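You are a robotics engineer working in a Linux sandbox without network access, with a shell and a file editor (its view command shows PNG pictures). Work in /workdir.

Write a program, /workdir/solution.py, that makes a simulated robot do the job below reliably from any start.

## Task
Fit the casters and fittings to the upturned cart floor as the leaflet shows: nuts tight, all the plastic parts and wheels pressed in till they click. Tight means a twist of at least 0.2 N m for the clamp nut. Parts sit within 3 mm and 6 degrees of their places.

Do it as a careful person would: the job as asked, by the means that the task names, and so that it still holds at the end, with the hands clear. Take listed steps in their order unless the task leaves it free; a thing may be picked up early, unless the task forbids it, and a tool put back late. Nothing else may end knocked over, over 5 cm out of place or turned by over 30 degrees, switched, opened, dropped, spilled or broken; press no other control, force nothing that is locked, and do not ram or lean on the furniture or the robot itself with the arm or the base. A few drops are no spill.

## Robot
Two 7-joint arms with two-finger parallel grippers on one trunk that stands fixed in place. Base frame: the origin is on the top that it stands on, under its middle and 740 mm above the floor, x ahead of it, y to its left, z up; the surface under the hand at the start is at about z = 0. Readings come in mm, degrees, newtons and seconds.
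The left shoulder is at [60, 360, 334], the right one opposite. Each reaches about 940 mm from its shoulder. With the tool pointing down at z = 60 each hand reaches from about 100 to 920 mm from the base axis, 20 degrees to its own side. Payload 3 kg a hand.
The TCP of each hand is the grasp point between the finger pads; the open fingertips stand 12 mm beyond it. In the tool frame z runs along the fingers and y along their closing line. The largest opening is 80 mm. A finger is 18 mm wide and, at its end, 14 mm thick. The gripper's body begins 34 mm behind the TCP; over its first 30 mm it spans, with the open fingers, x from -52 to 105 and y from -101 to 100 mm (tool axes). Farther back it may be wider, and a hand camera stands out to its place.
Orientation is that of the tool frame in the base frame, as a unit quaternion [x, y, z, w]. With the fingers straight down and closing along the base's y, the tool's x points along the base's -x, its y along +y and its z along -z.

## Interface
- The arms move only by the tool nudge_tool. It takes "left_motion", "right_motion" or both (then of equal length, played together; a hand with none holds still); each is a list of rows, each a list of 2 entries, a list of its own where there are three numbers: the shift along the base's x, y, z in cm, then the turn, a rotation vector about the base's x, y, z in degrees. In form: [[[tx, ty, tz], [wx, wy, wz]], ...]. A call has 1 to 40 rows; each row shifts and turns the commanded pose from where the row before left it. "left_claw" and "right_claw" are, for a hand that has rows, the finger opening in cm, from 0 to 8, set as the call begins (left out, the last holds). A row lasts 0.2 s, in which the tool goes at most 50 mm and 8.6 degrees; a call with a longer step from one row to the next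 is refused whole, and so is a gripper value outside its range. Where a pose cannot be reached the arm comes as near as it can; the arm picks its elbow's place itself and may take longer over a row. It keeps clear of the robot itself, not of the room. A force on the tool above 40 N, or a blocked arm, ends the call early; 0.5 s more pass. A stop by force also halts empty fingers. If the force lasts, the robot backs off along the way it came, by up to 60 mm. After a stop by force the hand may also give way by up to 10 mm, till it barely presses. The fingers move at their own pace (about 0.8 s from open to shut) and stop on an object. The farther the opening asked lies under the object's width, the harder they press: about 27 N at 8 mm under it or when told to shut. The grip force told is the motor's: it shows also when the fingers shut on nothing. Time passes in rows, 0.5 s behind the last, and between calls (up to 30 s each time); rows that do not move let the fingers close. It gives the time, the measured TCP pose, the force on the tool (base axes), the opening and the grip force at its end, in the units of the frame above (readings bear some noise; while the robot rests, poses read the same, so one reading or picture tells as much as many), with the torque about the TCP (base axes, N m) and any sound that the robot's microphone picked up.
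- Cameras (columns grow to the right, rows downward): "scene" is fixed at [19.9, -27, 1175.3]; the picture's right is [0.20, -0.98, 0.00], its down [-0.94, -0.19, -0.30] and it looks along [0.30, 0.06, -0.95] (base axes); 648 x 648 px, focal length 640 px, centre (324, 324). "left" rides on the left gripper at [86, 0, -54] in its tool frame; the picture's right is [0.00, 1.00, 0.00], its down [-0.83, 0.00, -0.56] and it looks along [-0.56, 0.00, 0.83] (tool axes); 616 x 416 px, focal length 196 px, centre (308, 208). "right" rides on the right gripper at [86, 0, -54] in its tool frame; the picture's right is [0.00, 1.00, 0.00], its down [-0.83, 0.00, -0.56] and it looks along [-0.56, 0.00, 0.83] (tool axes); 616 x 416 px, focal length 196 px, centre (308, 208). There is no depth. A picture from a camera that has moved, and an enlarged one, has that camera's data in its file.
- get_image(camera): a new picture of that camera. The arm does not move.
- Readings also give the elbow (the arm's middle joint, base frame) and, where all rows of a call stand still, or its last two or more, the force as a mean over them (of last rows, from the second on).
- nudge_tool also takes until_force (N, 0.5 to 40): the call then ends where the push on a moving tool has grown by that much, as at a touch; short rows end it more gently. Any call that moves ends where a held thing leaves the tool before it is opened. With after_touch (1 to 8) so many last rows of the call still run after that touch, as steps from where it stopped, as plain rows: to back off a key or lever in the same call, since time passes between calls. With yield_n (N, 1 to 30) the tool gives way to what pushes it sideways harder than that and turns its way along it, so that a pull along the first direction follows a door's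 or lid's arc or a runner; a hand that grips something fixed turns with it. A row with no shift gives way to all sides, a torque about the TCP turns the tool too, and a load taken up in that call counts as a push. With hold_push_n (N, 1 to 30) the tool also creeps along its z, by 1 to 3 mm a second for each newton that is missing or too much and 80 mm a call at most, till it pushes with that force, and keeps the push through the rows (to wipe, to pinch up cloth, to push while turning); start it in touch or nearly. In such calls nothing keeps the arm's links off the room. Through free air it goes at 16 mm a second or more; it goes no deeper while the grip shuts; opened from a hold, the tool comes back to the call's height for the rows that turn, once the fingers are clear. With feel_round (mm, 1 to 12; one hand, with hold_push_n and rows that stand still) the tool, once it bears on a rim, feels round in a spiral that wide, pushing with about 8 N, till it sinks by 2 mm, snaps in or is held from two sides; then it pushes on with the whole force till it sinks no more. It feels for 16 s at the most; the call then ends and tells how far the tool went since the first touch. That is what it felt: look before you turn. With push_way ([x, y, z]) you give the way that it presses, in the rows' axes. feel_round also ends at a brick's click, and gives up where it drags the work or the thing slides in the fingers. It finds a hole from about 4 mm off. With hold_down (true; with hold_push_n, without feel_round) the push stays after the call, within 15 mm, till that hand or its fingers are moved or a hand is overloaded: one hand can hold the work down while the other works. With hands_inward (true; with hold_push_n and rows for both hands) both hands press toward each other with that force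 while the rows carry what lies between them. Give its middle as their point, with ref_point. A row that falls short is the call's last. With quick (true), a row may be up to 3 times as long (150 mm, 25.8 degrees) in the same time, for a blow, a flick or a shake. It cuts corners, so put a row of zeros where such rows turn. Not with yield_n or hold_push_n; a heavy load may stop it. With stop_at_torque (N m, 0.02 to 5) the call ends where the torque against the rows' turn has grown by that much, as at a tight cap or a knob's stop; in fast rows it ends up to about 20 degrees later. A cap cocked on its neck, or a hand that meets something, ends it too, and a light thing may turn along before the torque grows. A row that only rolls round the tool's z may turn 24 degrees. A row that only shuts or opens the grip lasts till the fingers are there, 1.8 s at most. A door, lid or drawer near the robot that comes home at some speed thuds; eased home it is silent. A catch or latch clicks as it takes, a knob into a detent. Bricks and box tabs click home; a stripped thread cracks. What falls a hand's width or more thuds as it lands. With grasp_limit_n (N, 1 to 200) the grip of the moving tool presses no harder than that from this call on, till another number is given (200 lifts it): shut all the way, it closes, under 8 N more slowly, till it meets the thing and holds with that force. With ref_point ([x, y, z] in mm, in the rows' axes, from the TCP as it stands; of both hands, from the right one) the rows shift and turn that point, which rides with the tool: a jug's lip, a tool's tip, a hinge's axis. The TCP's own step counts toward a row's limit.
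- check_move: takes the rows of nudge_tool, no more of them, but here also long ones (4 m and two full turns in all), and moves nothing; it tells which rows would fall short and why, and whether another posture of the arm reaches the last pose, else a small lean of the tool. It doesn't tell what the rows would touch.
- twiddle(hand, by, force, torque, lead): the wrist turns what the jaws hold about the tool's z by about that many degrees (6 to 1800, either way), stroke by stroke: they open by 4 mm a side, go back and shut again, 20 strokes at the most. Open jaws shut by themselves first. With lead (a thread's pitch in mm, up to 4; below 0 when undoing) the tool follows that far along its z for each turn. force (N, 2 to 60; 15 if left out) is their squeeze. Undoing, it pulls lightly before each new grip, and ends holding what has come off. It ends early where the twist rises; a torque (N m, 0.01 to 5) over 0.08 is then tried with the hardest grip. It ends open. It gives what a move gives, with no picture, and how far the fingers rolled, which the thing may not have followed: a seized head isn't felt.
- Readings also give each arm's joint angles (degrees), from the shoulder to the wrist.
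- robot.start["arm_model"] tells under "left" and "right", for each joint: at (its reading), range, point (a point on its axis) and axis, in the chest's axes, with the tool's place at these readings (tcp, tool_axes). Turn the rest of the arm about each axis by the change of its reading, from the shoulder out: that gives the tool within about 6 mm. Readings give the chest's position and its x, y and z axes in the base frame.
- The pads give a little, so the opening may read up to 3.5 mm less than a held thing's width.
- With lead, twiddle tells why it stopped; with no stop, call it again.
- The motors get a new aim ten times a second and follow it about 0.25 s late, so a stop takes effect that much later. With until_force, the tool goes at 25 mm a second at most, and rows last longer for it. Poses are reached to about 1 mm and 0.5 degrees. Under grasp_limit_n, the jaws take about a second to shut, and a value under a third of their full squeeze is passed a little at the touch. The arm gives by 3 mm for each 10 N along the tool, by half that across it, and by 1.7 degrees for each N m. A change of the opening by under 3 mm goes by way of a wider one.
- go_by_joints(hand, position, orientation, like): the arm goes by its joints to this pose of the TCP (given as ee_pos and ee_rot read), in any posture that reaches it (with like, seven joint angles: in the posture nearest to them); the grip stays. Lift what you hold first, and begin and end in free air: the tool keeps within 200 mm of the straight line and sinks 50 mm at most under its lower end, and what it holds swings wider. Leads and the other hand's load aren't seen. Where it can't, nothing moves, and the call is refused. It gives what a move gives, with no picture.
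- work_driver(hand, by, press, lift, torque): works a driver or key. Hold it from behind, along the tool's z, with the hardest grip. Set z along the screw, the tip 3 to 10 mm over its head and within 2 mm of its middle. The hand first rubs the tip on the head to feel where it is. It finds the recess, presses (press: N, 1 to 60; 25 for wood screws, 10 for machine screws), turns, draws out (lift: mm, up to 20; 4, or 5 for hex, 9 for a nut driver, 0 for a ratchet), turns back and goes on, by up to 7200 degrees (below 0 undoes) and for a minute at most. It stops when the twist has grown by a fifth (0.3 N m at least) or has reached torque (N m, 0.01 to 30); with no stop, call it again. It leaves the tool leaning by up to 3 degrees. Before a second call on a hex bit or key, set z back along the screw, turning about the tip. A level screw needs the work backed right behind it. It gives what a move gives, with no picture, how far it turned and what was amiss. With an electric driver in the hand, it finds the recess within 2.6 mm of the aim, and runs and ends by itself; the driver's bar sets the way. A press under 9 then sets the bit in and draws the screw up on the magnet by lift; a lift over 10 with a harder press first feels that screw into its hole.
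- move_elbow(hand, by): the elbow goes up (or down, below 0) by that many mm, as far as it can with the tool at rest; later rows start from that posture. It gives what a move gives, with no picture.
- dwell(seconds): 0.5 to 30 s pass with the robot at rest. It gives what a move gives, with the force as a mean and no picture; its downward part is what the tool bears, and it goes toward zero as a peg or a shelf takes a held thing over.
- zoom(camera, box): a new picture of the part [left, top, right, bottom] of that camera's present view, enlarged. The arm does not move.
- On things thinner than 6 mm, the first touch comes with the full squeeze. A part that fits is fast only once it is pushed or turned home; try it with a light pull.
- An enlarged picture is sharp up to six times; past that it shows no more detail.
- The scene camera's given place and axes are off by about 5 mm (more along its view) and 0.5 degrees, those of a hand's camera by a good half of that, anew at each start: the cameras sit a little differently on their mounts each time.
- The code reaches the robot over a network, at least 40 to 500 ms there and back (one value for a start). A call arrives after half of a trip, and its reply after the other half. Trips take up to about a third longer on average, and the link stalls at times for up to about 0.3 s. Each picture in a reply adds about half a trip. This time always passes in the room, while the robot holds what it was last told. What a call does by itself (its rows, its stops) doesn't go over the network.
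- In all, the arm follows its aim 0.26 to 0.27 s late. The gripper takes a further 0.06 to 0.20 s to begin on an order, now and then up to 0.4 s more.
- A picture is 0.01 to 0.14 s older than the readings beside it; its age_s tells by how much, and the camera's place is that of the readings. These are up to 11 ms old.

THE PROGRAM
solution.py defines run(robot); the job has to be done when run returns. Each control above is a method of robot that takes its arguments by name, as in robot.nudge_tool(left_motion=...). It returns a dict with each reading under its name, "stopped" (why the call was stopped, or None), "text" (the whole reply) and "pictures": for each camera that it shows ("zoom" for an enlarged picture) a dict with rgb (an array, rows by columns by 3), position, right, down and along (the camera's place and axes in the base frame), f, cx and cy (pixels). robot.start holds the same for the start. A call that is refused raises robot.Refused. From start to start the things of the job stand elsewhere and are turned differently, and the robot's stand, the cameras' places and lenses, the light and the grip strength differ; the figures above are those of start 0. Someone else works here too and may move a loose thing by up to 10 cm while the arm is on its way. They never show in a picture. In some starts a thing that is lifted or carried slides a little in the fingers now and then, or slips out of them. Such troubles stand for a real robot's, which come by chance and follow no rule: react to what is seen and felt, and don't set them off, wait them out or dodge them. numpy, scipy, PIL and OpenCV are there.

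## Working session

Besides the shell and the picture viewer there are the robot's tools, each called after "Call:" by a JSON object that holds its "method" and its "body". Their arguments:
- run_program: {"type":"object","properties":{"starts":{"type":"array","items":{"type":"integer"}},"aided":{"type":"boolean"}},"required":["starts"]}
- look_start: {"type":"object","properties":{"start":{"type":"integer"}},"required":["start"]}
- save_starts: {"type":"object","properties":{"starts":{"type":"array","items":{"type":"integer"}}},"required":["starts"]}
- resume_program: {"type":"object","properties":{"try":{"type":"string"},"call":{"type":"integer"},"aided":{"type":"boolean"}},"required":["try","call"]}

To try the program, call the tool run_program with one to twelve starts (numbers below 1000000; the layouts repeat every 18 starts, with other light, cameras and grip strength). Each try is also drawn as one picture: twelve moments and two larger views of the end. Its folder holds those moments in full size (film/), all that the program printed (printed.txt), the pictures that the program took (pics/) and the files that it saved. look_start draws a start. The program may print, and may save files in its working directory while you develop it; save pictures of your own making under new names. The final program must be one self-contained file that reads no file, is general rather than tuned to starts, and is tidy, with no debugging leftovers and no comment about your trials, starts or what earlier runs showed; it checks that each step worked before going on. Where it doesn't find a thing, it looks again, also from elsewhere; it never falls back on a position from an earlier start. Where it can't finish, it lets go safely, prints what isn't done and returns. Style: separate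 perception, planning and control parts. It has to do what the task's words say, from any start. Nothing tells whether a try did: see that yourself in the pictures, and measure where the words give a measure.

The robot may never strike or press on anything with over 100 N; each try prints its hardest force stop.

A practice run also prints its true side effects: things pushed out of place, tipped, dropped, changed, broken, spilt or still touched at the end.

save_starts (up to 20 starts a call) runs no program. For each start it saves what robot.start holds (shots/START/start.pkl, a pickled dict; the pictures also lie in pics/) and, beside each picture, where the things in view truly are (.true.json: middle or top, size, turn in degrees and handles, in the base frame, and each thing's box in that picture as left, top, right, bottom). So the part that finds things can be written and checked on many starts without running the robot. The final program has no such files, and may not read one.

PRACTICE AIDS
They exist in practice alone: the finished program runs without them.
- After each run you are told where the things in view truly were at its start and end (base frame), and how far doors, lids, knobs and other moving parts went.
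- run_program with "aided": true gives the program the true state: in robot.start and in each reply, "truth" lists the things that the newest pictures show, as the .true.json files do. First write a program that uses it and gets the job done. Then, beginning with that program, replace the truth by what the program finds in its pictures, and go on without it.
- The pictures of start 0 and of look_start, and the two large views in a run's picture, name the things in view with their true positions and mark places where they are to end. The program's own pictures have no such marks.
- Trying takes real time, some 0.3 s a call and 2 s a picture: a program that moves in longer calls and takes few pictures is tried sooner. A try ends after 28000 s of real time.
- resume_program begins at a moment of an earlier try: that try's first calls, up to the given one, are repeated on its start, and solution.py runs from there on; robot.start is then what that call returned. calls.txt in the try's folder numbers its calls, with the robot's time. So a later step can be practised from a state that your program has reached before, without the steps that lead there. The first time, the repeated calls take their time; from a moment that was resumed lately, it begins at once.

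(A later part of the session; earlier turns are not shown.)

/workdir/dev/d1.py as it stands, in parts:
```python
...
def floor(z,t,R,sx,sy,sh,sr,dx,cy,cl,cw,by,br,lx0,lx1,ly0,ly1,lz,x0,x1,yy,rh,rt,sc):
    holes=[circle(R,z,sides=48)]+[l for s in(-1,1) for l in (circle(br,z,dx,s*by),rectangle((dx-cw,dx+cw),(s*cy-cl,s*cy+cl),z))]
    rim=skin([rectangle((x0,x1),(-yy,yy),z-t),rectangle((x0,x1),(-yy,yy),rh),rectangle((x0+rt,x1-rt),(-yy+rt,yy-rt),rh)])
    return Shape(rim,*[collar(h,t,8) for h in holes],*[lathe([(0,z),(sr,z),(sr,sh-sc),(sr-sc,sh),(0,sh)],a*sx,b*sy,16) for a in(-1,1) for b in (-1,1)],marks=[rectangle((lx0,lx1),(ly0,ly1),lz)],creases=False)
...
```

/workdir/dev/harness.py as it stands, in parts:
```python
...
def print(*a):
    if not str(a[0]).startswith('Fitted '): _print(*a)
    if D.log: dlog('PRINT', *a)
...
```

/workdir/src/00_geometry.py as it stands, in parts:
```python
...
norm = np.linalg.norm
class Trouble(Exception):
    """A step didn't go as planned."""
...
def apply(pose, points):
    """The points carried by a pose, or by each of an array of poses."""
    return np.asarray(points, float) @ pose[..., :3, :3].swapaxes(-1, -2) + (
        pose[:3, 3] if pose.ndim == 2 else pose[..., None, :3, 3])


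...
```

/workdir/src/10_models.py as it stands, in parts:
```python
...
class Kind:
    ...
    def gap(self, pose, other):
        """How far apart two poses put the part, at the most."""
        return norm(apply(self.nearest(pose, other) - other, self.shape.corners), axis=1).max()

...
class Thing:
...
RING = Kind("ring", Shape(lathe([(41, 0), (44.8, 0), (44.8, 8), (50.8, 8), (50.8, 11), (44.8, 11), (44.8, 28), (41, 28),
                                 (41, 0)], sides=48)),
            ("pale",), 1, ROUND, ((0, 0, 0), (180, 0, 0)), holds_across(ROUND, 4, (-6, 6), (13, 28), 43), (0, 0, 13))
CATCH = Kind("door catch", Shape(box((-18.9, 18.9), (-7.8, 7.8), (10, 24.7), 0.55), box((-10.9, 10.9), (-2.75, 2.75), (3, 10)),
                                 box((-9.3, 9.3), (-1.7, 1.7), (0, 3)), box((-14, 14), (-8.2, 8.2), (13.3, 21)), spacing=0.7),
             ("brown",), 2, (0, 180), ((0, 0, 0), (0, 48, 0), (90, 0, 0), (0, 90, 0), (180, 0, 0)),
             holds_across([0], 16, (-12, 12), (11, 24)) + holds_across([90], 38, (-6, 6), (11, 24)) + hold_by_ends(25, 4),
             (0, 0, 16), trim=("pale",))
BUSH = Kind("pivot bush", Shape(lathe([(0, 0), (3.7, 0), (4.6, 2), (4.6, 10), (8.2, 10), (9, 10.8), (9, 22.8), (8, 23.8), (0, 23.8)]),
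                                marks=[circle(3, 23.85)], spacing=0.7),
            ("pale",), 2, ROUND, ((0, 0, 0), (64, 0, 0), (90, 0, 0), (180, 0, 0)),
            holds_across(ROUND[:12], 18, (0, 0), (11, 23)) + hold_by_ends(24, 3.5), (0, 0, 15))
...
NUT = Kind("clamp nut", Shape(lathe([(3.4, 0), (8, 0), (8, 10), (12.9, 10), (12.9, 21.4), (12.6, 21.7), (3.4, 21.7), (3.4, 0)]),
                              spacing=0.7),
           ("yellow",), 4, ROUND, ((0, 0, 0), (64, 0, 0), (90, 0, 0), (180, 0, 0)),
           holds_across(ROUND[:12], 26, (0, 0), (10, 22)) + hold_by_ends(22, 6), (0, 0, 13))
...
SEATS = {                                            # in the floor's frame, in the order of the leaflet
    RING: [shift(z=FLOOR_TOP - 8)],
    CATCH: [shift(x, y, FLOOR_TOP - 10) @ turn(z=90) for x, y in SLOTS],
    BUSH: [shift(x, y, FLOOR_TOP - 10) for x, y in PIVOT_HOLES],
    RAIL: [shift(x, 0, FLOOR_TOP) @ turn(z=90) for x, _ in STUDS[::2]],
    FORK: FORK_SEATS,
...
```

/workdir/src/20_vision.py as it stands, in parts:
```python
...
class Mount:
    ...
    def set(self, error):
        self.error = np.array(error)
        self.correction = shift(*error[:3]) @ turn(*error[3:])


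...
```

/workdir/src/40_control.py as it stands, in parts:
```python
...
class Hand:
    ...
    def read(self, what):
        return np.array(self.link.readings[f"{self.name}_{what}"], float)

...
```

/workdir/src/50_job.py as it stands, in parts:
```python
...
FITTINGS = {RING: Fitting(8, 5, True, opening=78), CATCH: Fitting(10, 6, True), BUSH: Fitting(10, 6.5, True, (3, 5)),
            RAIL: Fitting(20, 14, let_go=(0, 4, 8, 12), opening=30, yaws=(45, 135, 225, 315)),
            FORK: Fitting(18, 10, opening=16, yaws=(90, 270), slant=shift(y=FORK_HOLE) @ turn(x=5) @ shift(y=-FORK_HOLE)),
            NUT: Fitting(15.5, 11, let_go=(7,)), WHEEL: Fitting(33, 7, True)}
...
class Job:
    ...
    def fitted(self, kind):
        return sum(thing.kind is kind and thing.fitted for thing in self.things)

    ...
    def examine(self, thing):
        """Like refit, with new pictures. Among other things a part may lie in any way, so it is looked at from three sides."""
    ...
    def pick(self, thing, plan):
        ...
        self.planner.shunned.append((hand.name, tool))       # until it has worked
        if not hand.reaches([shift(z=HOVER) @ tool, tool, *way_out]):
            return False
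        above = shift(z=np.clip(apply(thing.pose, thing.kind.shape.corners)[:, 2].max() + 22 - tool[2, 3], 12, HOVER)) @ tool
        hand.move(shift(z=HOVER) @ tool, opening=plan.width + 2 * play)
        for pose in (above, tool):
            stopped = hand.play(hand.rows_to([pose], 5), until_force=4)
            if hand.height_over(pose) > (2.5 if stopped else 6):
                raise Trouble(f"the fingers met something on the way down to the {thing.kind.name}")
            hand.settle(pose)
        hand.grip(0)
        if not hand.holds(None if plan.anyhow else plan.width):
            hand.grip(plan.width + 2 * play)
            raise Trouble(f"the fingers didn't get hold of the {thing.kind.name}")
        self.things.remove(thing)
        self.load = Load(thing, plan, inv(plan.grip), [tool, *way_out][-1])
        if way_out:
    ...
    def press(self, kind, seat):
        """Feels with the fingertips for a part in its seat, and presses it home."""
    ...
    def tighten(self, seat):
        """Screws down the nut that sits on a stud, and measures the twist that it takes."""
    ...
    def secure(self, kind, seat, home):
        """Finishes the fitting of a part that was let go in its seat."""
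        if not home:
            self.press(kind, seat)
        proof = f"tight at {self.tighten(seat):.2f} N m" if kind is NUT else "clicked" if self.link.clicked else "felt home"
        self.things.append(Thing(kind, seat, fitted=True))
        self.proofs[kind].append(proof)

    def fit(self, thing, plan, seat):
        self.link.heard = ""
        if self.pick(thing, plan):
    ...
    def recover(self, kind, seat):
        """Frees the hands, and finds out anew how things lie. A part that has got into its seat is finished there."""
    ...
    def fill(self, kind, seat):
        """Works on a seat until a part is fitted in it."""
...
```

```bash
cd /workdir; ./L 044_start21 544 590 | cut -c1-260; echo ...;  ./L 044_start21 690 712 | cut -c1-260; echo ...; ./L 044_start21 972 986 | cut -c1-230
```

```text
[544 t1062] = near caster fork q0.56 caster fork@[182.1 366.2 19.9]L0 was [182.5 366.1 19.9]
[544 t1062] > take_stock [.,.]
[544 t1062] = find_parts caster fork 1 [[0.48,caster fork@[321.5 368.2 19.9]L0],[0.08,caster fork@[ 175.8 -157.6 18. ]L1]]
[544 t1062] > examine caster fork@[321.5 368.2 19.9]L0
[544 t1062] > look_at [321.47 368.19 19.9 ],170,97.06
[546 t1075] l 24 [-44.39 -28.71 -45.89] {claw: 8.0} (356.0,367.3,98.5 y0.1 p29.7) F [0.7, 0.3, 0.2] M [0.0, 0.04, -0.02] w 80.0 
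[547 t1076] l 2 [0. 0. 0.] (356.1,367.4,98.7 y-0.1 p29.5) F [0.4, -0.1, -0.1] M [0.01, 0.02, -0.05] w 80.0 
[548 t1076] = near caster fork q0.65 caster fork@[321.3 367.6 19.9]L0 was [321.5 368.2 19.9]
[548 t1076] CP caster fork [352.02 181.99 19. ]
[548 t1076] > fit caster fork@[321.3 367.6 19.9]L0,<right c24 w30 p6.0,6.0 o0 to(352.0,199.5,47.4 y90.1 p0.0)>,(352.0,182.0,19.0 y0.1 p180.0)
[550 t1084] l 24 [-16.1 512.6 151.3] {claw: 8.0} (339.9,879.8,250.5 y60.4 p0.7) F [0.7, -0.4, 0.2] M [0.01, 0.01, -0.03] w 80.0 
[551 t1085] r 1 [0. 0. 0.] {claw: 8.0} (340.2,-881.3,248.8 y-60.0 p0.2) F [0.0, 1.2, 0.2] M [0.0, -0.01, -0.04] w 79.7 
[552 t1085] check right right hand would fall short: row 1 (row 1: the arm would meet the robots body; short by 124.0 mm and 15.0 degrees; another posture of the arm reaches the last pose)
[553 t1085] > unwind right,.
[554 t1088] r 5 [ 28.34 153.8 -48.8 ] (367.2,-728.2,201.0 y-60.0 p0.0) F [0.2, 0.7, 0.5] M [-0.03, 0.03, 0.04] w 79.7 
[555 t1092] go_by r 0 {hand: right} (367.2,-728.2,200.9 y-60.0 p0.2) F [-0.9, -0.2, 0.3] M [0.02, 0.01, 0.0] w 79.7 
[556 t1092] check right right hand would fall short: row 23, 25, 26 (row 23: the arm would meet the other arm; short by 8.0 mm and 1.0 degrees; no clear posture reaches the last pose from he
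[557 t1092] check right right hand would fall short: row 23, 25, 26 (row 23: the arm would meet the other arm; short by 8.0 mm and 1.0 degrees; no clear posture reaches the last pose from he
[558 t1092] check right right hand would fall short: row 23, 25, 26 (row 23: the arm would meet the other arm; short by 8.0 mm and 1.0 degrees; no clear posture reaches the last pose from he
[559 t1092] check right right hand would fall short: row 23, 25, 26 (row 23: the arm would meet the other arm; short by 12.0 mm and 2.0 degrees; no clear posture reaches the last pose from h
[560 t1092] check right right hand would fall short: row 23, 25, 26 (row 23: the arm would meet the other arm; short by 17.0 mm and 2.0 degrees; no clear posture reaches the last pose from h
[560 t1092] > unwind right,.
[561 t1094] r 2 [ 1.34 0.7 -0.9 ] (368.2,-727.7,199.6 y-60.0 p0.2) F [0.0, 0.9, -0.6] M [0.03, -0.01, 0.0] w 79.7 
[562 t1098] go_by r 0 {hand: right} (368.1,-727.8,199.7 y-60.0 p0.2) F [0.0, 0.7, -0.8] M [0.01, 0.01, -0.01] w 79.7 
[563 t1098] check right right hand would fall short: row 24, 25, 26 (row 24: the arm would meet the other arm; short by 28.0 mm and 4.0 degrees; no clear posture reaches the last pose from h
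[564 t1098] check right right hand would fall short: row 24, 25, 26 (row 24: the arm would meet the other arm; short by 28.0 mm and 4.0 degrees; no clear posture reaches the last pose from h
[565 t1098] check right right hand would fall short: row 24, 25, 26 (row 24: the arm would meet the other arm; short by 28.0 mm and 4.0 degrees; no clear posture reaches the last pose from h
[566 t1098] check right right hand would fall short: row 24, 25, 26 (row 24: the arm would meet the other arm; short by 31.0 mm and 4.0 degrees; no clear posture reaches the last pose from h
[567 t1098] check right right hand would fall short: row 24, 25, 26 (row 24: the arm would meet the other arm; short by 35.0 mm and 5.0 degrees; no clear posture reaches the last pose from h
[567 t1098] ! fit TROUBLE the right hand finds no way
[567 t1098] PRINT Trying again: the right hand finds no way.
[567 t1098] > recover caster fork,(352.0,182.0,19.0 y0.1 p180.0)
[567 t1098] CP caster fork [352.02 181.99 19. ]
[567 t1098] > fit caster fork@[321.3 367.6 19.9]L0,<right c25 w30 p6.0,6.0 o0 to(352.0,196.9,48.5 y90.1 p-20.0)>,(352.0,182.0,19.0 y0.1 p180.0)
[568 t1102] r 1 [0. 0. 0.] {claw: 8.0} (368.1,-727.8,199.7 y-60.0 p0.2) F [0.7, -0.3, -0.5] M [0.01, 0.02, 0.0] w 79.7 
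[569 t1102] check right right hand would fall short: row 1 (row 1: the arm would meet the robots body; short by 58.0 mm and 8.0 degrees; another posture of the arm reaches the last pose)
[570 t1102] > unwind right,.
[571 t1104] r 2 [0.44 0.3 0.3 ] (368.1,-727.8,199.7 y-60.0 p0.2) F [-0.7, 0.0, -0.1] M [0.04, 0.02, 0.0] w 79.7 
[572 t1108] go_by r 0 {hand: right} (368.1,-727.8,199.6 y-60.0 p0.2) F [-0.6, -0.3, 0.8] M [0.01, -0.03, -0.02] w 79.7 
[573 t1108] check right right hand would fall short: row 25 (row 25: the arm would meet the other arm; short by 32.0 mm and 4.0 degrees; another posture of the arm reaches the last pose)
[574 t1108] check right right hand would fall short: row 25 (row 25: the arm would meet the other arm; short by 32.0 mm and 4.0 degrees; another posture of the arm reaches the last pose)
[575 t1108] check right right hand would fall short: row 25 (row 25: the arm would meet the other arm; short by 32.0 mm and 4.0 degrees; another posture of the arm reaches the last pose)
[576 t1108] check right right hand would fall short: row 25 (row 25: the arm would meet the other arm; short by 42.0 mm and 6.0 degrees; another posture of the arm reaches the last pose)
[577 t1108] check right right hand would fall short: row 24 (row 24: the arm would meet the other arm; short by 5.0 mm and 1.0 degrees; another posture of the arm reaches the last pose)
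[577 t1108] > unwind right,.
[578 t1110] r 2 [0.44 0.3 0.4 ] (368.9,-727.5,200.7 y-59.9 p0.2) F [0.1, -0.6, 0.0] M [-0.01, -0.01, -0.01] w 79.7 
[579 t1114] go_by r 0 {hand: right} (368.9,-727.5,200.6 y-60.0 p0.2) F [0.0, -0.3, -0.6] M [0.0, 0.01, 0.0] w 79.7 
[580 t1114] check right right hand would fall short: row 25 (row 25: the arm would meet the other arm; short by 32.0 mm and 4.0 degrees; another posture of the arm reaches the last pose)
[581 t1114] check right right hand would fall short: row 25 (row 25: the arm would meet the other arm; short by 32.0 mm and 4.0 degrees; another posture of the arm reaches the last pose)
[582 t1114] check right right hand would fall short: row 25 (row 25: the arm would meet the other arm; short by 32.0 mm and 4.0 degrees; another posture of the arm reaches the last pose)
[583 t1114] check right right hand would fall short: row 25 (row 25: the arm would meet the other arm; short by 41.0 mm and 5.0 degrees; another posture of the arm reaches the last pose)
[584 t1114] check right right hand would fall short: row 25 (row 25: the arm would meet the other arm; short by 47.0 mm and 6.0 degrees; another posture of the arm reaches the last pose)
[584 t1114] ! fit TROUBLE the right hand finds no way
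[584 t1114] PRINT Trying again: the right hand finds no way.
[584 t1114] > recover caster fork,(352.0,182.0,19.0 y0.1 p180.0)
[584 t1114] CP caster fork [352.02 181.99 19. ]
[584 t1114] > fit caster fork@[321.3 367.6 19.9]L0,<left c34 w30 p6.0,6.0 o0 to(352.0,197.4,47.2 y-89.9 p50.0)>,(352.0,182.0,19.0 y0.1 p180.0)
[584 t1114] > unwind right,.
[585 t1118] r 2 [ 0.07 0.36 -0.6 ] (368.9,-727.5,200.6 y-60.0 p0.2) F [0.6, -0.1, -0.5] M [-0.02, 0.02, 0.0] w 79.7 
[586 t1122] go_by r 0 {hand: right} (368.9,-727.5,200.5 y-60.0 p0.2) F [-0.4, -0.4, 0.1] M [-0.01, 0.03, 0.01] w 79.7 
[588 t1124] r 4 [ -28.9 -152.5 49.5] {claw: 8.0} (340.0,-880.2,248.4 y-60.0 p0.2) F [-0.1, -0.3, 0.4] M [0.01, 0.03, 0.0] w 79.7 
[589 t1126] l 1 [0. 0. 0.] {claw: 8.0} (340.0,879.9,251.1 y60.3 p0.5) F [-0.7, 0.9, 0.1] M [-0.06, -0.01, 0.0] w 80.0 
...
[690 t1298] > take_stock [.,.]
[690 t1298] = find_parts caster fork 1 [[0.63,caster fork@[321.3 366.3 19.9]L0]]
[690 t1298] CP caster fork [352.33 9.99 19. ]
[690 t1298] > fit caster fork@[321.3 366.3 19.9]L0,<right c22 w30 p6.0,6.0 o0 to(352.4,-6.3,48.3 y90.1 p10.0)>,(352.3,10.0,19.0 y-179.9 p180.0)
[692 t1309] l 12 [-13.1 454.2 99. ] {claw: 8.0} (340.7,877.7,252.0 y60.0 p0.2) F [0.2, 0.3, 0.3] M [0.01, -0.01, 0.04] w 79.8 
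[693 t1310] r 1 [0. 0. 0.] {claw: 8.0} (342.8,-880.0,246.3 y-60.2 p0.0) F [-0.2, 1.1, -0.1] M [0.01, 0.04, -0.01] w 80.0 
[694 t1310] check right right hand would fall short: row 1 (row 1: the arm would meet the other arm; short by 78.0 mm and 7.0 degrees; another posture of the arm reaches the last pose)
[696 t1310] check right right hand would fall short: row 25 (row 25: the arm would meet the other arm; short by 12.0 mm and 1.0 degrees; no clear posture reaches the last pose from here; it 
[697 t1310] check right right hand would fall short: row 25 (row 25: the arm would meet the other arm; short by 12.0 mm and 1.0 degrees; no clear posture reaches the last pose from here; it 
[698 t1310] check right right hand would fall short: row 25 (row 25: the arm would meet the other arm; short by 12.0 mm and 1.0 degrees; no clear posture reaches the last pose from here; it 
[699 t1310] check right right hand would fall short: row 25 (row 25: the arm would meet the other arm; short by 12.0 mm and 1.0 degrees; no clear posture reaches the last pose from here; it 
[700 t1310] check right right hand would fall short: row 25 (row 25: the arm would meet the other arm; short by 12.0 mm and 1.0 degrees; no clear posture reaches the last pose from here; it 
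[700 t1310] > unwind right,.
[701 t1313] r 5 [ 25.74 152.5 -46.3 ] (367.9,-728.1,201.0 y-60.3 p-0.2) F [-0.2, 0.0, -0.8] M [0.01, 0.03, 0.0] w 80.0 
[702 t1316] go_by r 0 {hand: right} (368.0,-728.1,200.8 y-60.3 p0.0) F [0.6, 0.9, 0.2] M [0.01, 0.0, -0.03] w 80.0 
[703 t1316] check right right hand would fall short: row 25 (row 25: the arm would meet the other arm; short by 12.0 mm and 1.0 degrees; no clear posture reaches the last pose from here; it 
[704 t1316] check right right hand would fall short: row 25 (row 25: the arm would meet the other arm; short by 12.0 mm and 1.0 degrees; no clear posture reaches the last pose from here; it 
[705 t1316] check right right hand would fall short: row 25 (row 25: the arm would meet the other arm; short by 12.0 mm and 1.0 degrees; no clear posture reaches the last pose from here; it 
[706 t1316] check right right hand would fall short: row 25 (row 25: the arm would meet the other arm; short by 11.0 mm and 1.0 degrees; no clear posture reaches the last pose from here; it 
[707 t1316] check right right hand would fall short: row 25 (row 25: the arm would meet the other arm; short by 9.0 mm and 1.0 degrees; no clear posture reaches the last pose from here; it d
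[707 t1316] ! fit TROUBLE the right hand finds no way
[707 t1316] PRINT Trying again: the right hand finds no way.
[707 t1316] > recover caster fork,(352.3,10.0,19.0 y-179.9 p180.0)
[707 t1316] CP caster fork [352.33 9.99 19. ]
[707 t1316] > fit caster fork@[321.3 366.3 19.9]L0,<left c27 w30 p6.0,6.0 o0 to(352.4,-5.4,47.2 y90.1 p50.0)>,(352.3,10.0,19.0 y-179.9 p180.0)
[709 t1319] r 4 [ -28. -151.9 49.2] {claw: 8.0} (339.2,-879.0,248.6 y-60.1 p0.1) F [0.3, 0.4, -0.3] M [0.03, 0.03, -0.02] w 80.0 
[710 t1321] l 1 [0. 0. 0.] {claw: 8.0} (340.6,878.2,251.9 y60.0 p0.3) F [-0.9, 0.4, 1.3] M [0.01, 0.03, -0.02] w 79.8 
...
[972 t2456] l 3 [ 0. 0. 45.] {uf: 12} (352.9,41.6,94.0 y-151.2 p0.2) F [0.8, 0.0, 0.3] M [-0.01, 0.04, 0.01] w 39.0 
[972 t2456] PRINT Fitted 4 x clamp nut: tight at 0.30 N m, tight at 0.41 N m, tight at 0.34 N m, tight at 0.29 N m.
[972 t2456] CP wheel [501.97 206.27 50.5 ]
[972 t2456] > fit wheel@[ 409.6 -364.7 24.9]L0,<left c6 w21 p6.0,6.0 o0 to(502.0,206.3,74.4 y-89.9 p-0.0)>,(502.0,206.3,50.5 y0.1 p-90.0)
[973 t2460] l 1 [0. 0. 0.] {claw: 8.0} (352.9,41.4,94.0 y-151.2 p0.2) F [-0.6, -0.4, -0.4] M [-0.03, 0.01, -0.01] w 79.8 
[977 t2466] l 24 [ 56.68 -406.1 14.8 ] (407.8,-364.9,108.2 y8.8 p-0.1) F [-0.2, -0.1, 0.0] M [0.04, 0.01, 0.01] w 79.8 
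[978 t2467] l 1 [0. 0. 0.] (407.7,-364.9,108.1 y8.7 p-0.1) F [-0.2, 0.5, 0.0] M [0.01, -0.02, 0.0] w 79.8 
[979 t2467] = near wheel q0.72 wheel@[ 409.1 -365.6 24.9]L0 was [ 409.6 -364.7 24.9]
[981 t2470] l 1 [ 1.42 -0.71 0.7 ] {claw: 3.3} (408.7,-365.5,108.5 y9.2 p-0.2) F [-0.3, 0.0, -0.2] M [-0.01, 0.02, 0.01] w 33.1 
[982 t2472] l 8 [ 0.42 -0.11 -36.7 ] {uf: 4} (410.0,-365.1,71.8 y9.2 p0.4) F [0.0, -0.2, 0.6] M [0.03, -0.03, 0.04] w 33.1 
[983 t2474] l 2 [-1. 0. 0.] (408.9,-365.3,71.7 y9.2 p0.4) F [0.3, 0.1, -0.3] M [0.02, -0.03, 0.05] w 33.1 
[984 t2475] l 5 [ 0.22 -0.31 -22.9 ] {uf: 4} (408.2,-364.7,59.1 y9.1 p-0.1) F [0.6, 0.8, -0.5] M [0.03, 0.02, 0.02] w 33.1 left hand out of reach, approached as far as the arm can: row 4 (ro
[984 t2475] ! fit TROUBLE the fingers met something on the way down to the wheel
[984 t2475] PRINT Trying again: the fingers met something on the way down to the wheel.
[984 t2475] > recover wheel,(502.0,206.3,50.5 y0.1 p-90.0)
[985 t2478] l 4 [ 0. 0. 50.9] {uf: 15} (409.0,-364.2,108.9 y9.1 p-0.1) F [-0.4, -0.1, -0.4] M [0.01, 0.0, -0.02] w 33.1 
[985 t2478] > look_anew [ 409.58 -364.7 24.9 ]
[985 t2478] > look_at [ 409.58 -364.7 15. ],240,190,9.06,20
```

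```bash
cd /workdir; sed -n 1,300p src/30_planning.py
```

```text
# ======================================================================================================
# Planning
# ======================================================================================================

FINGER_POINTS, BODY_POINTS = surface(FINGER, 3.5), surface(HAND_BODY, 12)
TALLEST_PART = 50.0
ASTRAY = np.array([2, 2, 0, 0, 0, 4])                # how far from its place a part that is set down may come to lie
FITS = ((6.0, 4, 0), (3.5, 2, 5), (2.0, 1, 16))      # the play of each finger, the margin round it, the cost


def finger_points(opening, shut_to=np.inf):
    """Points on both fingers, also where they sweep as they shut."""
    faces = FINGER_POINTS[FINGER_POINTS[:, 1] < 1]
    points = np.concatenate([FINGER_POINTS + [0, opening / 2, 0]]
                            + [faces + [0, gap / 2, 0] for gap in np.arange(min(shut_to, opening), opening, 12)])
    return np.r_[points, points * [1, -1, 1]]


def between(start, end, shift_step, turn_step):
    """Evenly spaced poses after start, up to end."""
    step = step_between(start, end)
    count = max(1, int(np.ceil(max(norm(step[:3]) / shift_step, norm(step[3:]) / turn_step))))
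    return [moved(start, step * (number + 1) / count) for number in range(count)]


def traced(poses, shift_step, turn_step):
    return np.array([poses[0]] + [pose for start, end in zip(poses, poses[1:]) for pose in between(start, end, shift_step, turn_step)])


def thinned(poses):
    """As few of the poses as rows of full length allow."""
    steps = np.array([step_between(start, end) for start, end in zip(poses, poses[1:])])
    stride = max(1, int(1 / max(norm(steps[:, :3], axis=1).max() / 45, norm(steps[:, 3:], axis=1).max() / 8, 1e-3)))
    return poses[:0:-stride][::-1]


class Room:
    """A map of heights. What is clear of it can also come and go straight from above."""
    CORNER, SIZE = (-150, -950), (1100, 1900)

    def __init__(self, solids):
        triangles = np.concatenate(solids)
        heights = np.zeros(self.SIZE, np.float32)
        corners = ((triangles[..., :2] - self.CORNER)[..., ::-1] * 8).round().astype(np.int32)
        tops = triangles[..., 2].max(axis=1)
        for index in np.argsort(tops):
            cv2.fillConvexPoly(heights, corners[index], float(tops[index]), shift=3)
        self._maps = {0: heights}

    def heights(self, points, margin):
        """The highest thing within a margin of each point."""
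        if margin not in self._maps:
            square = round(0.41 * margin)
            self._maps[margin] = cv2.dilate(cv2.dilate(self._maps[0], np.ones((2 * square + 1,) * 2)),
                                            cv2.getStructuringElement(cv2.MORPH_CROSS, (3, 3)), iterations=margin - square)
        rows, columns = ((points[..., axis] + (0.5 - self.CORNER[axis])).astype(np.int32) for axis in (0, 1))
        return self._maps[margin].take(rows * self.SIZE[1] + columns, mode="clip")

    def clear(self, poses, points, margin, headroom):
        """Which of the poses keep all the points, given in the pose's frame, clear."""
        free = np.ones(len(poses), bool)
        poses, points = poses[:, :3].astype(np.float32), np.c_[points, np.ones(len(points))].astype(np.float32)
        for sample in (points[::32], points[::6], points):
            left = np.flatnonzero(free)
            for index in np.array_split(left, 1 + len(left) * len(sample) // 50000):
                world = (poses[index] @ sample.T).swapaxes(1, 2)
                free[index] = np.all(world[..., 2] > self.heights(world, margin) + headroom, axis=1)
        return free


ROBOT_ROOM = Room([lathe([(radius, 1500), (0, 1500)], *place, sides=60)            # what the arms keep their hands out of
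                   for place, radius in ((FEET[0], 103), (FEET[1], 103), ((0, 0), 35.5))])


class Arm:
    """The kinematics of one arm. A posture is a row of seven joint angles."""
    EASY = np.array([0.0, 10.0, 0.0, 118.0, 0.0, 52.0, 0.0])

    def __init__(self, start, hand):
        model = start["arm_model"][hand]
        chest = frame(start["chest axes"], start["chest position"])
        self.at, (self.low, self.high) = np.array(model["at"]), np.array(model["range"], float).T
        self.axes, self.pivots = np.array(model["axis"]) @ chest[:3, :3].T, apply(chest, model["point"])
        self.tool = chest @ frame(model["tool_axes"], model["tcp"])
        self.twists = np.zeros((7, 4, 4))
        self.twists[:, :3, :3] = np.cross(np.eye(3), self.axes[:, None])
        self.twists[:, :3, 3] = np.cross(self.pivots, self.axes)

    def forward(self, postures):
        """The tool's pose, the joints' axes and the joints' pivots for each posture."""
        angles = np.radians(postures - self.at).T[..., None, None]
        twists = self.twists[:, None]
        links = np.stack(list(itertools.accumulate(np.eye(4) + np.sin(angles) * twists + (1 - np.cos(angles)) * twists @ twists,
                                                   np.matmul)), axis=1)
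        lines = links[..., :3, :3] @ np.stack([self.axes, self.pivots], axis=2)
        return links[:, -1] @ self.tool, lines[..., 0], lines[..., 1] + links[..., :3, 3]

    def solve(self, poses, seeds=None):
        """Postures with the elbow up that reach the poses, and the room (degrees) that each has to the nearest limit."""
        if seeds is None:
            seeds = np.tile(self.EASY, (len(poses), 1))
            bearing = heading((poses[:, :3, 3] - 200 * poses[:, :3, 2] - self.pivots[0]).T)
            seeds[:, 0] = bearing * np.sign(self.axes[0, 2])
            seeds[:, 6] = (heading(poses[:, :3, 1].T) - 90 - bearing) * np.sign(self.axes[6, 2])
        postures, middle = np.array(seeds, float), (self.low + self.high) / 2
        for _ in range(20):
            postures[:, :6] = np.clip(postures[:, :6], self.low[:6], self.high[:6])
            tools, axes, pivots = self.forward(postures)
            miss = np.c_[(poses - tools)[:, :3, 3] / 300, np.cross(tools[:, :3, :3], poses[:, :3, :3], axis=1).sum(axis=2) / 2][..., None]
            jacobian = np.concatenate([np.cross(axes, tools[:, None, :3, 3] - pivots) / 300, axes], axis=2).swapaxes(1, 2)
            drift = np.radians(middle - postures)[..., None] * np.array([0, 0, 0.3, 0, 0.05, 0, 0])[:, None]
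            step = drift + jacobian.swapaxes(1, 2) @ np.linalg.solve(jacobian @ jacobian.swapaxes(1, 2) + 1e-3 * np.eye(6),
                                                                     miss - jacobian @ drift)
            postures += np.degrees(step[..., 0] / np.maximum(1, np.abs(step).max(axis=1) / 0.35))
        postures[:, 6] = (postures[:, 6] - middle[6] + 180) % 360 + middle[6] - 180
        slack = np.minimum(postures - self.low, self.high - postures).min(axis=1)
        return postures, np.where(norm(miss[..., 0], axis=1) < 0.01, slack, -1)

    def clear(self, room, postures):
        """Which of the postures keep the forearm and the wrist clear."""
        tools, _, pivots = self.forward(postures)
        points = np.concatenate([np.linspace(pivots[:, 3], pivots[:, 5], 5, axis=1), apply(tools, [WRIST])], axis=1)
        return np.all(points[..., 2] > room.heights(points, 75) + 70, axis=1)


def grips_on(thing, holds):
    """The tool poses that take a thing by the holds, and what each costs for being shallow or off balance."""
    poses, costs = [np.zeros((0, 4, 4))], [np.zeros(0)]
    pose, balance = thing.pose, apply(thing.pose, thing.kind.balance)
    if thing.kind.yaws == ROUND and abs(pose[2, 2]) > 0.99:          # so that one grip points straight at the nearer arm's foot
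        outward = min((pose[:2, 3] - foot for foot in FEET), key=norm)
        pose = moved(pose, np.r_[0, 0, 0, 0, 0, heading(outward) - heading(pose[:, 0])])
    for hold, side in itertools.product(holds, (1, -1)):
        axis = side * pose[:3, :3] @ hold.axis
        if abs(axis[2]) > 0.25:
            continue
        patch, down = apply(pose, hold.patch), unit(axis * axis[2] - UP)
        for pitch in hold.pitches:
            tool = frame([np.cross(axis, down), axis, down], patch.mean(axis=0)) @ turn(y=pitch)
            local = apply(inv(tool), patch)
            sideways = np.arange(-5, 6) * 4.0
            offsets = np.array([(x, 0, local[:, 2].min() + depth - FINGER_TIP) for depth in np.arange(3, 22, 1.5)
                                for x in sideways[np.abs(sideways) < np.abs(local[:, 0]).max() + 4.5]])
            x, _, z = np.moveaxis(local - offsets[:, None], -1, 0)
            touched = (np.abs(x) < PAD_HALF_WIDTH - 1) & (z > PAD_ROOT) & (z < FINGER_TIP - 0.4)
            count = np.maximum(touched.sum(axis=1), 1)
            contact = touched @ patch / count[:, None]
            good = count >= 0.24 * count.max()
            cost = (hold.cost + 5 * (count.max() / count - 1) + 0.5 * np.abs((touched * x).sum(axis=1) / count)
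                    + 0.25 * norm((contact - balance)[:, :2], axis=1) + 0.02 * np.abs(offsets[:, 0]))
            tools = np.tile(tool, (len(offsets), 1, 1))
            tools[:, :3, 3] = apply(tool, offsets)
            poses.append(tools[good])
            costs.append(cost[good])
    return np.concatenate(poses), np.concatenate(costs)


def pinches_on(thing):
    """(width, tool poses, costs) of grips across the whole of a part, in whatever way it lies."""
    balance, grips = apply(thing.pose, thing.kind.balance), {}
    points = apply(thing.pose, surface(thing.kind.shape.triangles, 1.5))
    points = points[norm(points - balance, axis=1) < 70]
    for yaw, pitch in itertools.product(range(0, 360, 10), (0, 20, -20, 40)):
        tool = tool_pose(balance, yaw, pitch)
        local = apply(inv(tool), points)
        for x, depth in itertools.product((0, -6, 6, -12, 12, -24, 24, -36, 36), (5, 8, 11, 14, 17)):
            around = local[np.abs(local[:, 0] - x) < PAD_HALF_WIDTH + 1]
            slab = around[np.abs(around[:, 0] - x) < PAD_HALF_WIDTH - 1]
            if len(slab) < 20:
                continue
            tip = slab[:, 2].min() + depth
            pinched = slab[slab[:, 2] < tip]
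            low, high = pinched[:, 1].min(), pinched[:, 1].max()
            one, other = pinched[pinched[:, 1] < low + 0.8][:, ::2], pinched[pinched[:, 1] > high - 0.8][:, ::2]
            offset = np.maximum(np.maximum(one.min(axis=0) - other.max(axis=0), other.min(axis=0) - one.max(axis=0)), 0)
            skew = np.degrees(np.arctan2(norm(offset), high - low))
            flare = np.ptp(around[around[:, 2] < tip + 2, 1]) - (high - low)
            if skew < 35 and flare < 3 and 1 < high - low < 68:
                pose = tool @ shift(x, (low + high) / 2, tip - FINGER_TIP)
                cost = 0.6 * skew + 5 * flare + 60 / depth + 0.25 * norm((apply(pose, (0, 0, 8)) - balance)[:2])
                grips.setdefault(2 * np.ceil((high - low) / 2), []).append((pose, cost))
    return [(width, *map(np.array, zip(*found))) for width, found in grips.items()]


def lean_of(poses):
    return np.degrees(np.arccos(np.clip(-poses[..., 2, 2], -1, 1)))


@dataclass
class Goal:
    """The poses at which a part may be let go, with what each costs."""
    poses: np.ndarray
    costs: np.ndarray
    lean: float = 75.0                               # the most that the hand may lean there
    exact: bool = False                              # rules out the rough holds
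    anyhow: bool = False                             # any grip will do, as it doesn't matter how the part comes to lie


@dataclass
class Transfer:
    """How a part is taken from where it lies to a target."""
    cost: float
    hand: str
    grip: np.ndarray                                 # the tool in the part's frame
    width: float
    play: float                                      # of each finger as the part is taken
    way_out: list                                    # where the part goes, in its own frame, before it can be lifted
    target: np.ndarray
    release_play: float
    anyhow: bool


class Planner:
    def __init__(self, start):
        self.arms = {hand: Arm(start, hand) for hand in HANDS}
        self.region = np.ones(PLAN.shape[:2], bool)
        self.surroundings = []
        self.shunned = []                            # (hand, pose) that turned out not to work
        self.visited = []                            # the things as they were set down, since the last one was fitted
        self._postures, self._room = {}, (None, None)

    def set_table(self, region):
        """Takes note of the table, of the wall behind it and of the room that the things on the tables beside it may take."""
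        (_, right), (back, left) = PLAN[region].min(axis=0), PLAN[region].max(axis=0)
        self.region = region
        self.surroundings = [box((back + 20, 1200), (-1200, 1200), (0, 900))] + [
            box((x, 1200), ys, (0, 125)) for x, gap in ((0, 170), (back - 200, 40))
            for ys in ((left + gap, 1200), (-1200, right - gap))]

    def room(self, things):
        key = [(thing.kind, thing.pose.tobytes()) for thing in things]
        if key != self._room[0]:
            self._room = key, Room(self.surroundings + [thing.triangles for thing in things])
        return self._room[1]

    def reach_cost(self, hand, room, poses):
        """What it costs the arm to reach each pose from above; infinite where it can't."""
        if not len(poses):
            return np.zeros(0)
        keys = np.c_[poses[:, :3, 1:3].reshape(-1, 6) * 20, poses[:, :3, 3] / 25].round().astype(int)
        arm, keys = self.arms[hand], [(hand, key.tobytes()) for key in keys]
        new = {key: pose for key, pose in zip(keys, poses) if key not in self._postures}
        if new:
            postures, slack = arm.solve(np.array(list(new.values())))
            slack = np.minimum(slack, arm.solve(shift(z=70) @ np.array(list(new.values())), postures)[1])
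            self._postures.update(zip(new, np.c_[postures, slack]))
        solved = np.array([self._postures[key] for key in keys])
        postures, slack = solved[:, :7], solved[:, 7]
        costs = np.where((slack > 4) & arm.clear(room, postures),
                         0.02 * np.maximum(30 - slack, 0) ** 2 + 0.02 * np.abs(postures[:, [0, 2, 4]]).sum(axis=1), np.inf)
        to_other_arm = norm(apply(poses, [WRIST])[:, 0, :2] - self.arms[HANDS[hand == "left"]].pivots[0, :2], axis=1)
        costs += np.where(to_other_arm > 220, 0.15 * np.maximum(350 - to_other_arm, 0), np.inf)
        for other in [pose for name, pose in self.shunned if name == hand]:
            angles, distances = norm(rotation_of(poses @ inv(other)), axis=1), norm((poses - other)[:, :2, 3], axis=1)
            costs[(angles < 18) & (distances < 40)] += 30
            costs[(angles < 4) & (distances < 2)] = np.inf
        return costs

    @staticmethod
    def body_clear(room, poses):
        free = room.clear(poses, BODY_POINTS, 7, 4)
        free[free] = ROBOT_ROOM.clear(poses[free], BODY_POINTS, 0, 0)
        return free

    def fit_cost(self, room, poses, width):
        """What it costs the hand to fit in at each pose, and the play that its fingers can have there."""
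        costs, plays = np.full(len(poses), np.inf), np.zeros(len(poses))
        index = np.arange(len(poses))
        for number, (play, margin, cost) in enumerate(FITS[::-1]):
            index = index[room.clear(poses[index], finger_points(width + 2 * play, width), margin, 0.7 + margin / 2)]
            if number == 0:
                index = index[self.body_clear(room, poses[index])]
            costs[index], plays[index] = cost + 0.15 * lean_of(poses[index]), play
        index = np.flatnonzero(plays)
        costs[index] += 10 * ~room.clear(shift(z=70) @ poses[index], BODY_POINTS, 15, 10)    # close to something tall
        cramped = index[~ROBOT_ROOM.clear(poses[index], finger_points(width + 4), 2, 0)]   # wide open, they may straddle the foot
        wide = room.clear(poses[cramped], finger_points(80, width), 2, 1.7) & ROBOT_ROOM.clear(poses[cramped], finger_points(80), 2, 0)
        costs[cramped] += np.where(wide, 15, np.inf)
        plays[cramped] = wide * (80 - width) / 2
        return costs, plays

    def ways_out(self, thing, others):
        """The ways (lists of poses) by which a part can come from under the floor; one empty way if it lies free."""
        floor = next(other for other in others if other.kind is FLOOR)
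        plate, points = Room([floor.triangles]), surface(thing.kind.shape.triangles, 4)
        if thing.middle[2] > FLOOR_TOP + 5 or plate.clear(thing.pose[None], points, 1, -3)[0]:
            return [[]]
        below = Room([other.triangles for other in others if other.triangles[..., 2].min() < FLOOR_UNDERSIDE])
        world = apply(thing.pose, points)
        away = heading(thing.middle - world[plate.heights(world, 1) > 0].mean(axis=0))
        ways = [[shift(*apply(turn(z=away + angle), (length, 0, 0))) @ thing.pose]
                for length in (6, 12, 20, 30, 45, 60, 80, 110, 150) for angle in sorted(range(-180, 180, 15), key=abs)]
        hole = floor.pose[:3, 3]
        for side in (1, -1) if norm((thing.middle - hole)[:2]) < HOLE_RADIUS else ():
            reach = thing.kind.shape.corners[:, 1].max()
            end = shift(*(hole - thing.middle)[:2]) @ thing.pose @ shift(y=-side * (reach + 8))
            way = [shift(z=angle / 30) @ end @ turn(x=side * angle) @ shift(y=side * reach) for angle in range(0, 41, 8)]
            ends = apply(way[-1], [(0, -reach, 1), (0, reach, 1)])
            ways.append(way + [shift(*(hole - ends.mean(axis=0))[:2]) @ way[-1]])
```

```bash
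cd /workdir; python - <<'E'
p='src/50_job.py'; s=open(p).read()
s=s.replace('''        if not home:
            self.press(kind, seat)
        proof = f"tight at {self.tighten(seat):.2f} N m" if kind is NUT else "clicked" if self.link.clicked else "felt home"
''','''        if not home:
            self.press(kind, seat)
        proof = f"tight at {self.tighten(seat):.2f} N m" if kind is NUT else "clicked" if self.link.clicked else "felt home"
        if FITTINGS[kind].clicks and not self.link.clicked:
            if not self.examine(thing := Thing(kind, seat)) or kind.gap(thing.pose, seat) > 3:
                raise Trouble(f"the {kind.name} didn't click, and doesn't show in its seat")
            proof = "felt and seen home, but no click heard"
''')
s=s.replace('''raise Trouble(f"the fingers met something on the way down to the {thing.kind.name}")''','''raise Trouble(f"the fingers didn't get down to the {thing.kind.name}")''')
open(p,'w').write(s)
E
sed -n 300,490p src/30_planning.py; cat build.py
```

```text
            ways.append(way + [shift(*(hole - ends.mean(axis=0))[:2]) @ way[-1]])

        def passes(way):
            world = apply(traced([thing.pose] + way, 4, 4), points)
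            under = (world[..., 2] < FLOOR_UNDERSIDE + 0.5) | (world[..., 2] > plate.heights(world, 0) - 1)
            bumps = np.sum(~under | (world[..., 2] < below.heights(world, 1) - 2), axis=1)
            return bumps[-1] == 0 and bumps.max() <= bumps[0]
        ends_free = plate.clear(np.array([way[-1] for way in ways]), points, max(3, round(thing.kind.shape.radius / 14)), -3)
        return list(itertools.islice((way for way, free in zip(ways, ends_free) if free and passes(way)), 4)) or [[]]

    def transfer(self, thing, others, goal, favoured=None, limit=np.inf):
        """The cheapest Transfer of a part to a goal, if there is one that costs less than the limit."""
        room, itself = self.room(others), Room([thing.triangles])
        ways, best = self.ways_out(thing, others), None
        holds = [hold for hold in thing.kind.holds if not (hold.rough and goal.exact)]
        grips = [(width, *grips_on(thing, [hold for hold in holds if hold.width == width]))
                 for width in sorted({hold.width for hold in holds})]
        for width, picks, costs in grips + (pinches_on(thing) if goal.anyhow else []):
            least = costs + 0.15 * lean_of(picks)
            for chunk in np.array_split(np.argsort(least), 1 + len(costs) // 500):
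                if not len(chunk) or least[chunk[0]] > limit - 3:
                    break
                chunk = chunk[itself.clear(picks[chunk], finger_points(width + 12, width + 7), 1, 1)
                              & itself.clear(picks[chunk], BODY_POINTS, 7, 3)]
                for plan in self._pair(thing, room, picks[chunk], costs[chunk], width, ways, goal):
                    plan.cost += 3 * (plan.hand != favoured)
                    if plan.cost < limit:
                        best, limit = plan, plan.cost
        return best

    def _pair(self, thing, room, picks, costs, width, ways, goal):
        """For each hand, the best combination of one of the picks with one of the goal's poses."""
        fit, plays = self.fit_cost(room, picks, width)
        grips, way_numbers = inv(thing.pose) @ picks, np.full(len(picks), -1)
        for number, way in enumerate(ways):
            index = np.flatnonzero(np.isfinite(fit) & (way_numbers < 0))
            for pose in traced([thing.pose] + way, 6, 6)[1:]:
                tools = pose @ grips[index]
                index = index[room.clear(tools, finger_points(width), 2, 0.7) & self.body_clear(room, tools)]
            way_numbers[index] = number
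        for hand in HANDS:
            index = np.flatnonzero(way_numbers >= 0)
            pick_costs = costs[index] + fit[index] + 2 * way_numbers[index] + self.reach_cost(hand, room, picks[index])
            index, pick_costs = index[np.isfinite(pick_costs)], pick_costs[np.isfinite(pick_costs)]
            places = (goal.poses @ grips[index, None]).reshape(-1, 4, 4)
            totals = (pick_costs[:, None] + goal.costs).ravel()
            usable = np.flatnonzero((lean_of(places) < goal.lean) & (np.abs(places[:, 2, 1]) < 0.3))
            place_costs, release_plays = self.fit_cost(room, places[usable], width)
            place_costs[np.isfinite(place_costs)] += self.reach_cost(hand, room, places[usable][np.isfinite(place_costs)])
            if np.isfinite(place_costs).any():
                best = np.argmin(totals[usable] + place_costs)
                pick, target = index[usable[best] // len(goal.poses)], goal.poses[usable[best] % len(goal.poses)]
                yield Transfer(totals[usable[best]] + place_costs[best], hand, grips[pick], width, plays[pick],
                               [inv(thing.pose) @ pose for pose in ways[way_numbers[pick]]], target, release_plays[best], goal.anyhow)

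    def resting_places(self, thing, others, rest, away_from=None):
        """Poses with the tilt of rest, on the roomiest parts of the table near a part."""
        room, kind = self.room(others), thing.kind
        spare = ndimage.distance_transform_edt(self.region & (room.heights(PLAN, 2) < 1)) * PLAN_STEP
        worth = (np.minimum(spare, 110) - 0.03 * norm(PLAN - thing.middle[:2], axis=2)
                 - 0.3 * np.maximum(np.abs(PLAN[..., 0] - 450) - 130, 0))
        if away_from is not None:
            worth[norm(PLAN - away_from[:2], axis=2) < 250] = -np.inf
        poses = []
        for _ in range(6):
            spot = PLAN[np.unravel_index(worth.argmax(), worth.shape)]
            worth[norm(PLAN - spot, axis=2) < 70] = -np.inf
            poses += [shift(*spot) @ turn(z=yaw) @ kind.grounded(rest) for yaw in range(0, kind.period(rest), 45)]
        for other in [thing, *self.visited]:
            poses = [pose for pose in poses if other.kind is not kind or kind.gap(pose, other.pose) > kind.shape.radius / 2]
        poses = np.reshape(poses, (-1, 4, 4))
        return poses[room.clear(poses, kind.shape.skin, 15, -1)]

    @staticmethod
    def set_down(kind, places):
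        """The goal of leaving a part at one of the places. On its side it may be let go aslant and drop flat."""
        poses, costs = [], []
        for number, place in enumerate(places):
            for slant in (0, 22, -22) if kind.lie(place) else [0]:
                pose = place @ turn(x=slant)
                pose[2, 3] -= apply(pose, kind.shape.corners)[:, 2].min()
                poses += list(pose @ kind.likes)
                costs += [0.3 * number + 0.3 * abs(slant)] * len(kind.likes)
        return Goal(np.reshape(poses, (-1, 4, 4)), np.array(costs))

    def next_move(self, thing, others, goal, favoured=None):
        """(Transfer, whether it ends at the goal). Where the direct way is poor or shut, it leads to a stopover."""
        kind, goals = thing.kind, [goal]
        plan = self.transfer(thing, others, goal, favoured)
        if plan and plan.cost < 42:
            return plan, True
        limit, direct = plan.cost - 10 if plan else np.inf, plan

        def leads_on(place):
            """Whether the part can go on from a place, even if it comes to lie a little off."""
            return all(any(self.transfer(Thing(kind, moved(place, side * ASTRAY)), others, each, limit=min(limit, 45)) for each in goals)
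                       for side in (1, -1))

        for rest in kind.rests[:3:2] if kind.lie(thing.pose) else kind.rests[:1]:
            good, stopovers = filter(leads_on, self.resting_places(thing, others, rest)), []
            while len(stopovers) < 3 and (places := list(itertools.islice(good, 4))):
                stopovers.append(self.set_down(kind, places))
                if plan := self.transfer(thing, others, stopovers[-1], favoured, limit + 10):
                    return plan, False
            goals += stopovers
        return direct, True

    def dump(self, thing, others, away_from=None):
        """The goal of leaving a part on the table with the tilt that it has."""
        places = self.resting_places(thing, others, thing.pose, away_from)
        poses = (places[:, None] @ thing.kind.likes[::3] if thing.kind.period(thing.pose) == 15 else places).reshape(-1, 4, 4)
        return Goal(poses, np.linspace(0, 6, len(poses)), anyhow=True)

    def move_aside(self, thing, others, away_from=None, favoured=None):
        """A Transfer that takes a part out of the way, or None."""
        for lie in [] if thing.askew else sorted({0, thing.kind.lie(thing.pose)}):
            places = self.resting_places(thing, others, thing.kind.rests[lie], away_from)
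            plan = self.transfer(thing, others, self.set_down(thing.kind, places), favoured, 70)
            if plan:
                return plan
        return self.transfer(thing, others, self.dump(thing, others, away_from), favoured)

    def put_down(self, hand, thing, others, tool, width):
        """Tool poses at which a hand can leave the part that it holds on the table, the best first."""
        room, goal = self.room(others), self.dump(thing, others)
        tools = goal.poses @ inv(thing.pose) @ tool
        costs = goal.costs + self.fit_cost(room, shift(z=8) @ tools, width)[0] + self.reach_cost(hand, room, tools)
        return [tools[index] for index in np.argsort(costs)[:3] if np.isfinite(costs[index])]

    def blockers(self, thing, others, goal):
        """The loose parts that have to go before a part can be moved on."""
        def possible(gone):
            return self.next_move(thing, [other for other in others if other not in gone], goal)[0]
        distances = {other: min(norm(other.middle - place) for place in (thing.middle, goal.poses[0, :3, 3]))
                     - other.kind.shape.radius for other in others if other.kind in PARTS and not other.fitted}
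        gone = sorted((other for other in distances if distances[other] < 150), key=distances.get)
        if not possible(gone):
            return []
        for other in gone[::-1]:
            if possible([each for each in gone if each is not other]):
                gone.remove(other)
        return gone

    def fits(self, things, pose, width):
        """Whether there is just room for a hand that holds something of that width."""
        room = self.room(things)
        return room.clear(pose[None], finger_points(width + 2), 0, 0)[0] and room.clear(pose[None], BODY_POINTS, 3, 2)[0]

    def stance(self, things, poses, costs, opening, margin, favoured, hands=HANDS):
        """(hand, pose) for the cheapest of the poses that an empty hand can take."""
        room = self.room(things)
        free = room.clear(poses, finger_points(opening), margin, margin / 2) & self.body_clear(room, poses)
        totals = np.array([costs[free] + self.reach_cost(hand, room, poses[free]) + 5 * (hand != favoured) for hand in hands])
        if not np.isfinite(totals).any():
            raise Trouble("there is no room for the hand")
        hand, best = np.unravel_index(totals.argmin(), totals.shape)
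        return hands[hand], poses[free][best]

    def way_to_unwind(self, hand, things, start, points):
        """A way to where the upper arm stands upright, as there the shoulder can turn back with the tool at rest."""
        foot = self.arms[hand].pivots[0, :2]
        bearing = np.clip(heading(apply(start, WRIST)[:2] - foot), -50, 50)
        for level, radius in ((200, 480), (270, 520), (350, 550)):
            way = [shift(z=max(level - start[2, 3], 0)) @ start,
                   tool_pose(apply(shift(*foot) @ turn(z=bearing), (radius, 0, level)), heading(start[:3, 1]) - 90)]
            if self.room(things).clear(traced(way, 20, 8), np.r_[points, BODY_POINTS], 12, 10).all():
                return way
        return way[:1]

    def routes(self, hand, things, posture, start, goal, points):
        """Ways over everything from above start to above goal, the lowest first.

        They lie between the straight line and the arc that the tool makes when all the joints turn evenly.
        """
        arm, room = self.arms[hand], self.room(things)
        points, seeds = np.r_[points, BODY_POINTS], np.array([posture, arm.solve(goal[None])[0][0]])
        for margin, level, straightness in itertools.product((12, 5), (0, 70, 85, 100, 115, 135, 170, 220, 280, 350, 420), (0.7, 0.3, 0)):
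            ends = np.array([shift(z=max(level - pose[2, 3], 0)) @ pose for pose in (start, goal)])
            postures = np.linspace(*arm.solve(ends, seeds)[0], 25)
            poses = arm.forward(postures)[0]
            poses[:, :3, 3] += (np.linspace(*ends[:, :3, 3], 25) - poses[:, :3, 3]) * [straightness, straightness, 1]
            poses[[0, -1]] = ends
            high = norm(ends[0, :2, 3] - ends[1, :2, 3]) < 40 or apply(poses, points)[..., 2].min() > TALLEST_PART + 5
            if high and room.clear(poses, points, margin, 10).all():
                postures, slack = arm.solve(poses, postures)
                if slack[1:].min() > 0 and arm.clear(room, postures).all():
                    yield poses
import sys,glob
s=''.join(open(f).read() for f in sorted(glob.glob('/workdir/src/*.py')))
a=dict(x.split('=',1) for x in sys.argv[1:] if '=' in x)
if 'final' not in sys.argv:
    cp=a.get('cp'); cp=cp and glob.glob(f"/workdir/runs/{cp.split(':')[0]}*/cp{cp.split(':')[1]}.pkl")[0]
    s+=f"\nQUICK={'quick' in sys.argv}\nRESUME={cp!r}\nSTOP={a.get('stop','').replace('_',' ').split(',') if 'stop' in a else None!r}\n"+open('/workdir/dev/harness.py').read()+(open(a['x']).read() if 'x' in a else '')
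compile(s,'solution.py','exec'); open('/workdir/solution.py','w').write(s)
```

```bash
cd /workdir; cat > dev/e_secure.py <<'E'
def experiment(job):
    job.hands['right'].mount.set(np.array([1.88,-0.75,-4.38,0.2,0.1,-0.24]))
    def again(kind,n):
        seat=job.floor@SEATS[kind][n]
        job.things=[t for t in job.things if not (t.fitted and t.kind is kind and norm((t.pose-seat)[:3,3])<5)]
        job.link.heard=''
        try: job.secure(kind,seat,False); print('secure',kind.name,job.proofs[kind][-1])
        except Trouble as e:
            print('secure',kind.name,'TROUBLE',e); job.astray=apply(seat,kind.shape.middle); job.recover(kind,seat)
    again(CATCH,0)
    job.fill(CATCH,job.floor@SEATS[CATCH][0]) if not job.fitted(CATCH) else None
    print(job.proofs[CATCH])
    again(CATCH,0)
    again(RING,0)
    job.fill(BUSH,job.floor@SEATS[BUSH][0])
    again(BUSH,0)
    raise SystemExit
E
python build.py cp=044_start24:170 x=dev/e_secure.py
```

```text
(no output)
```

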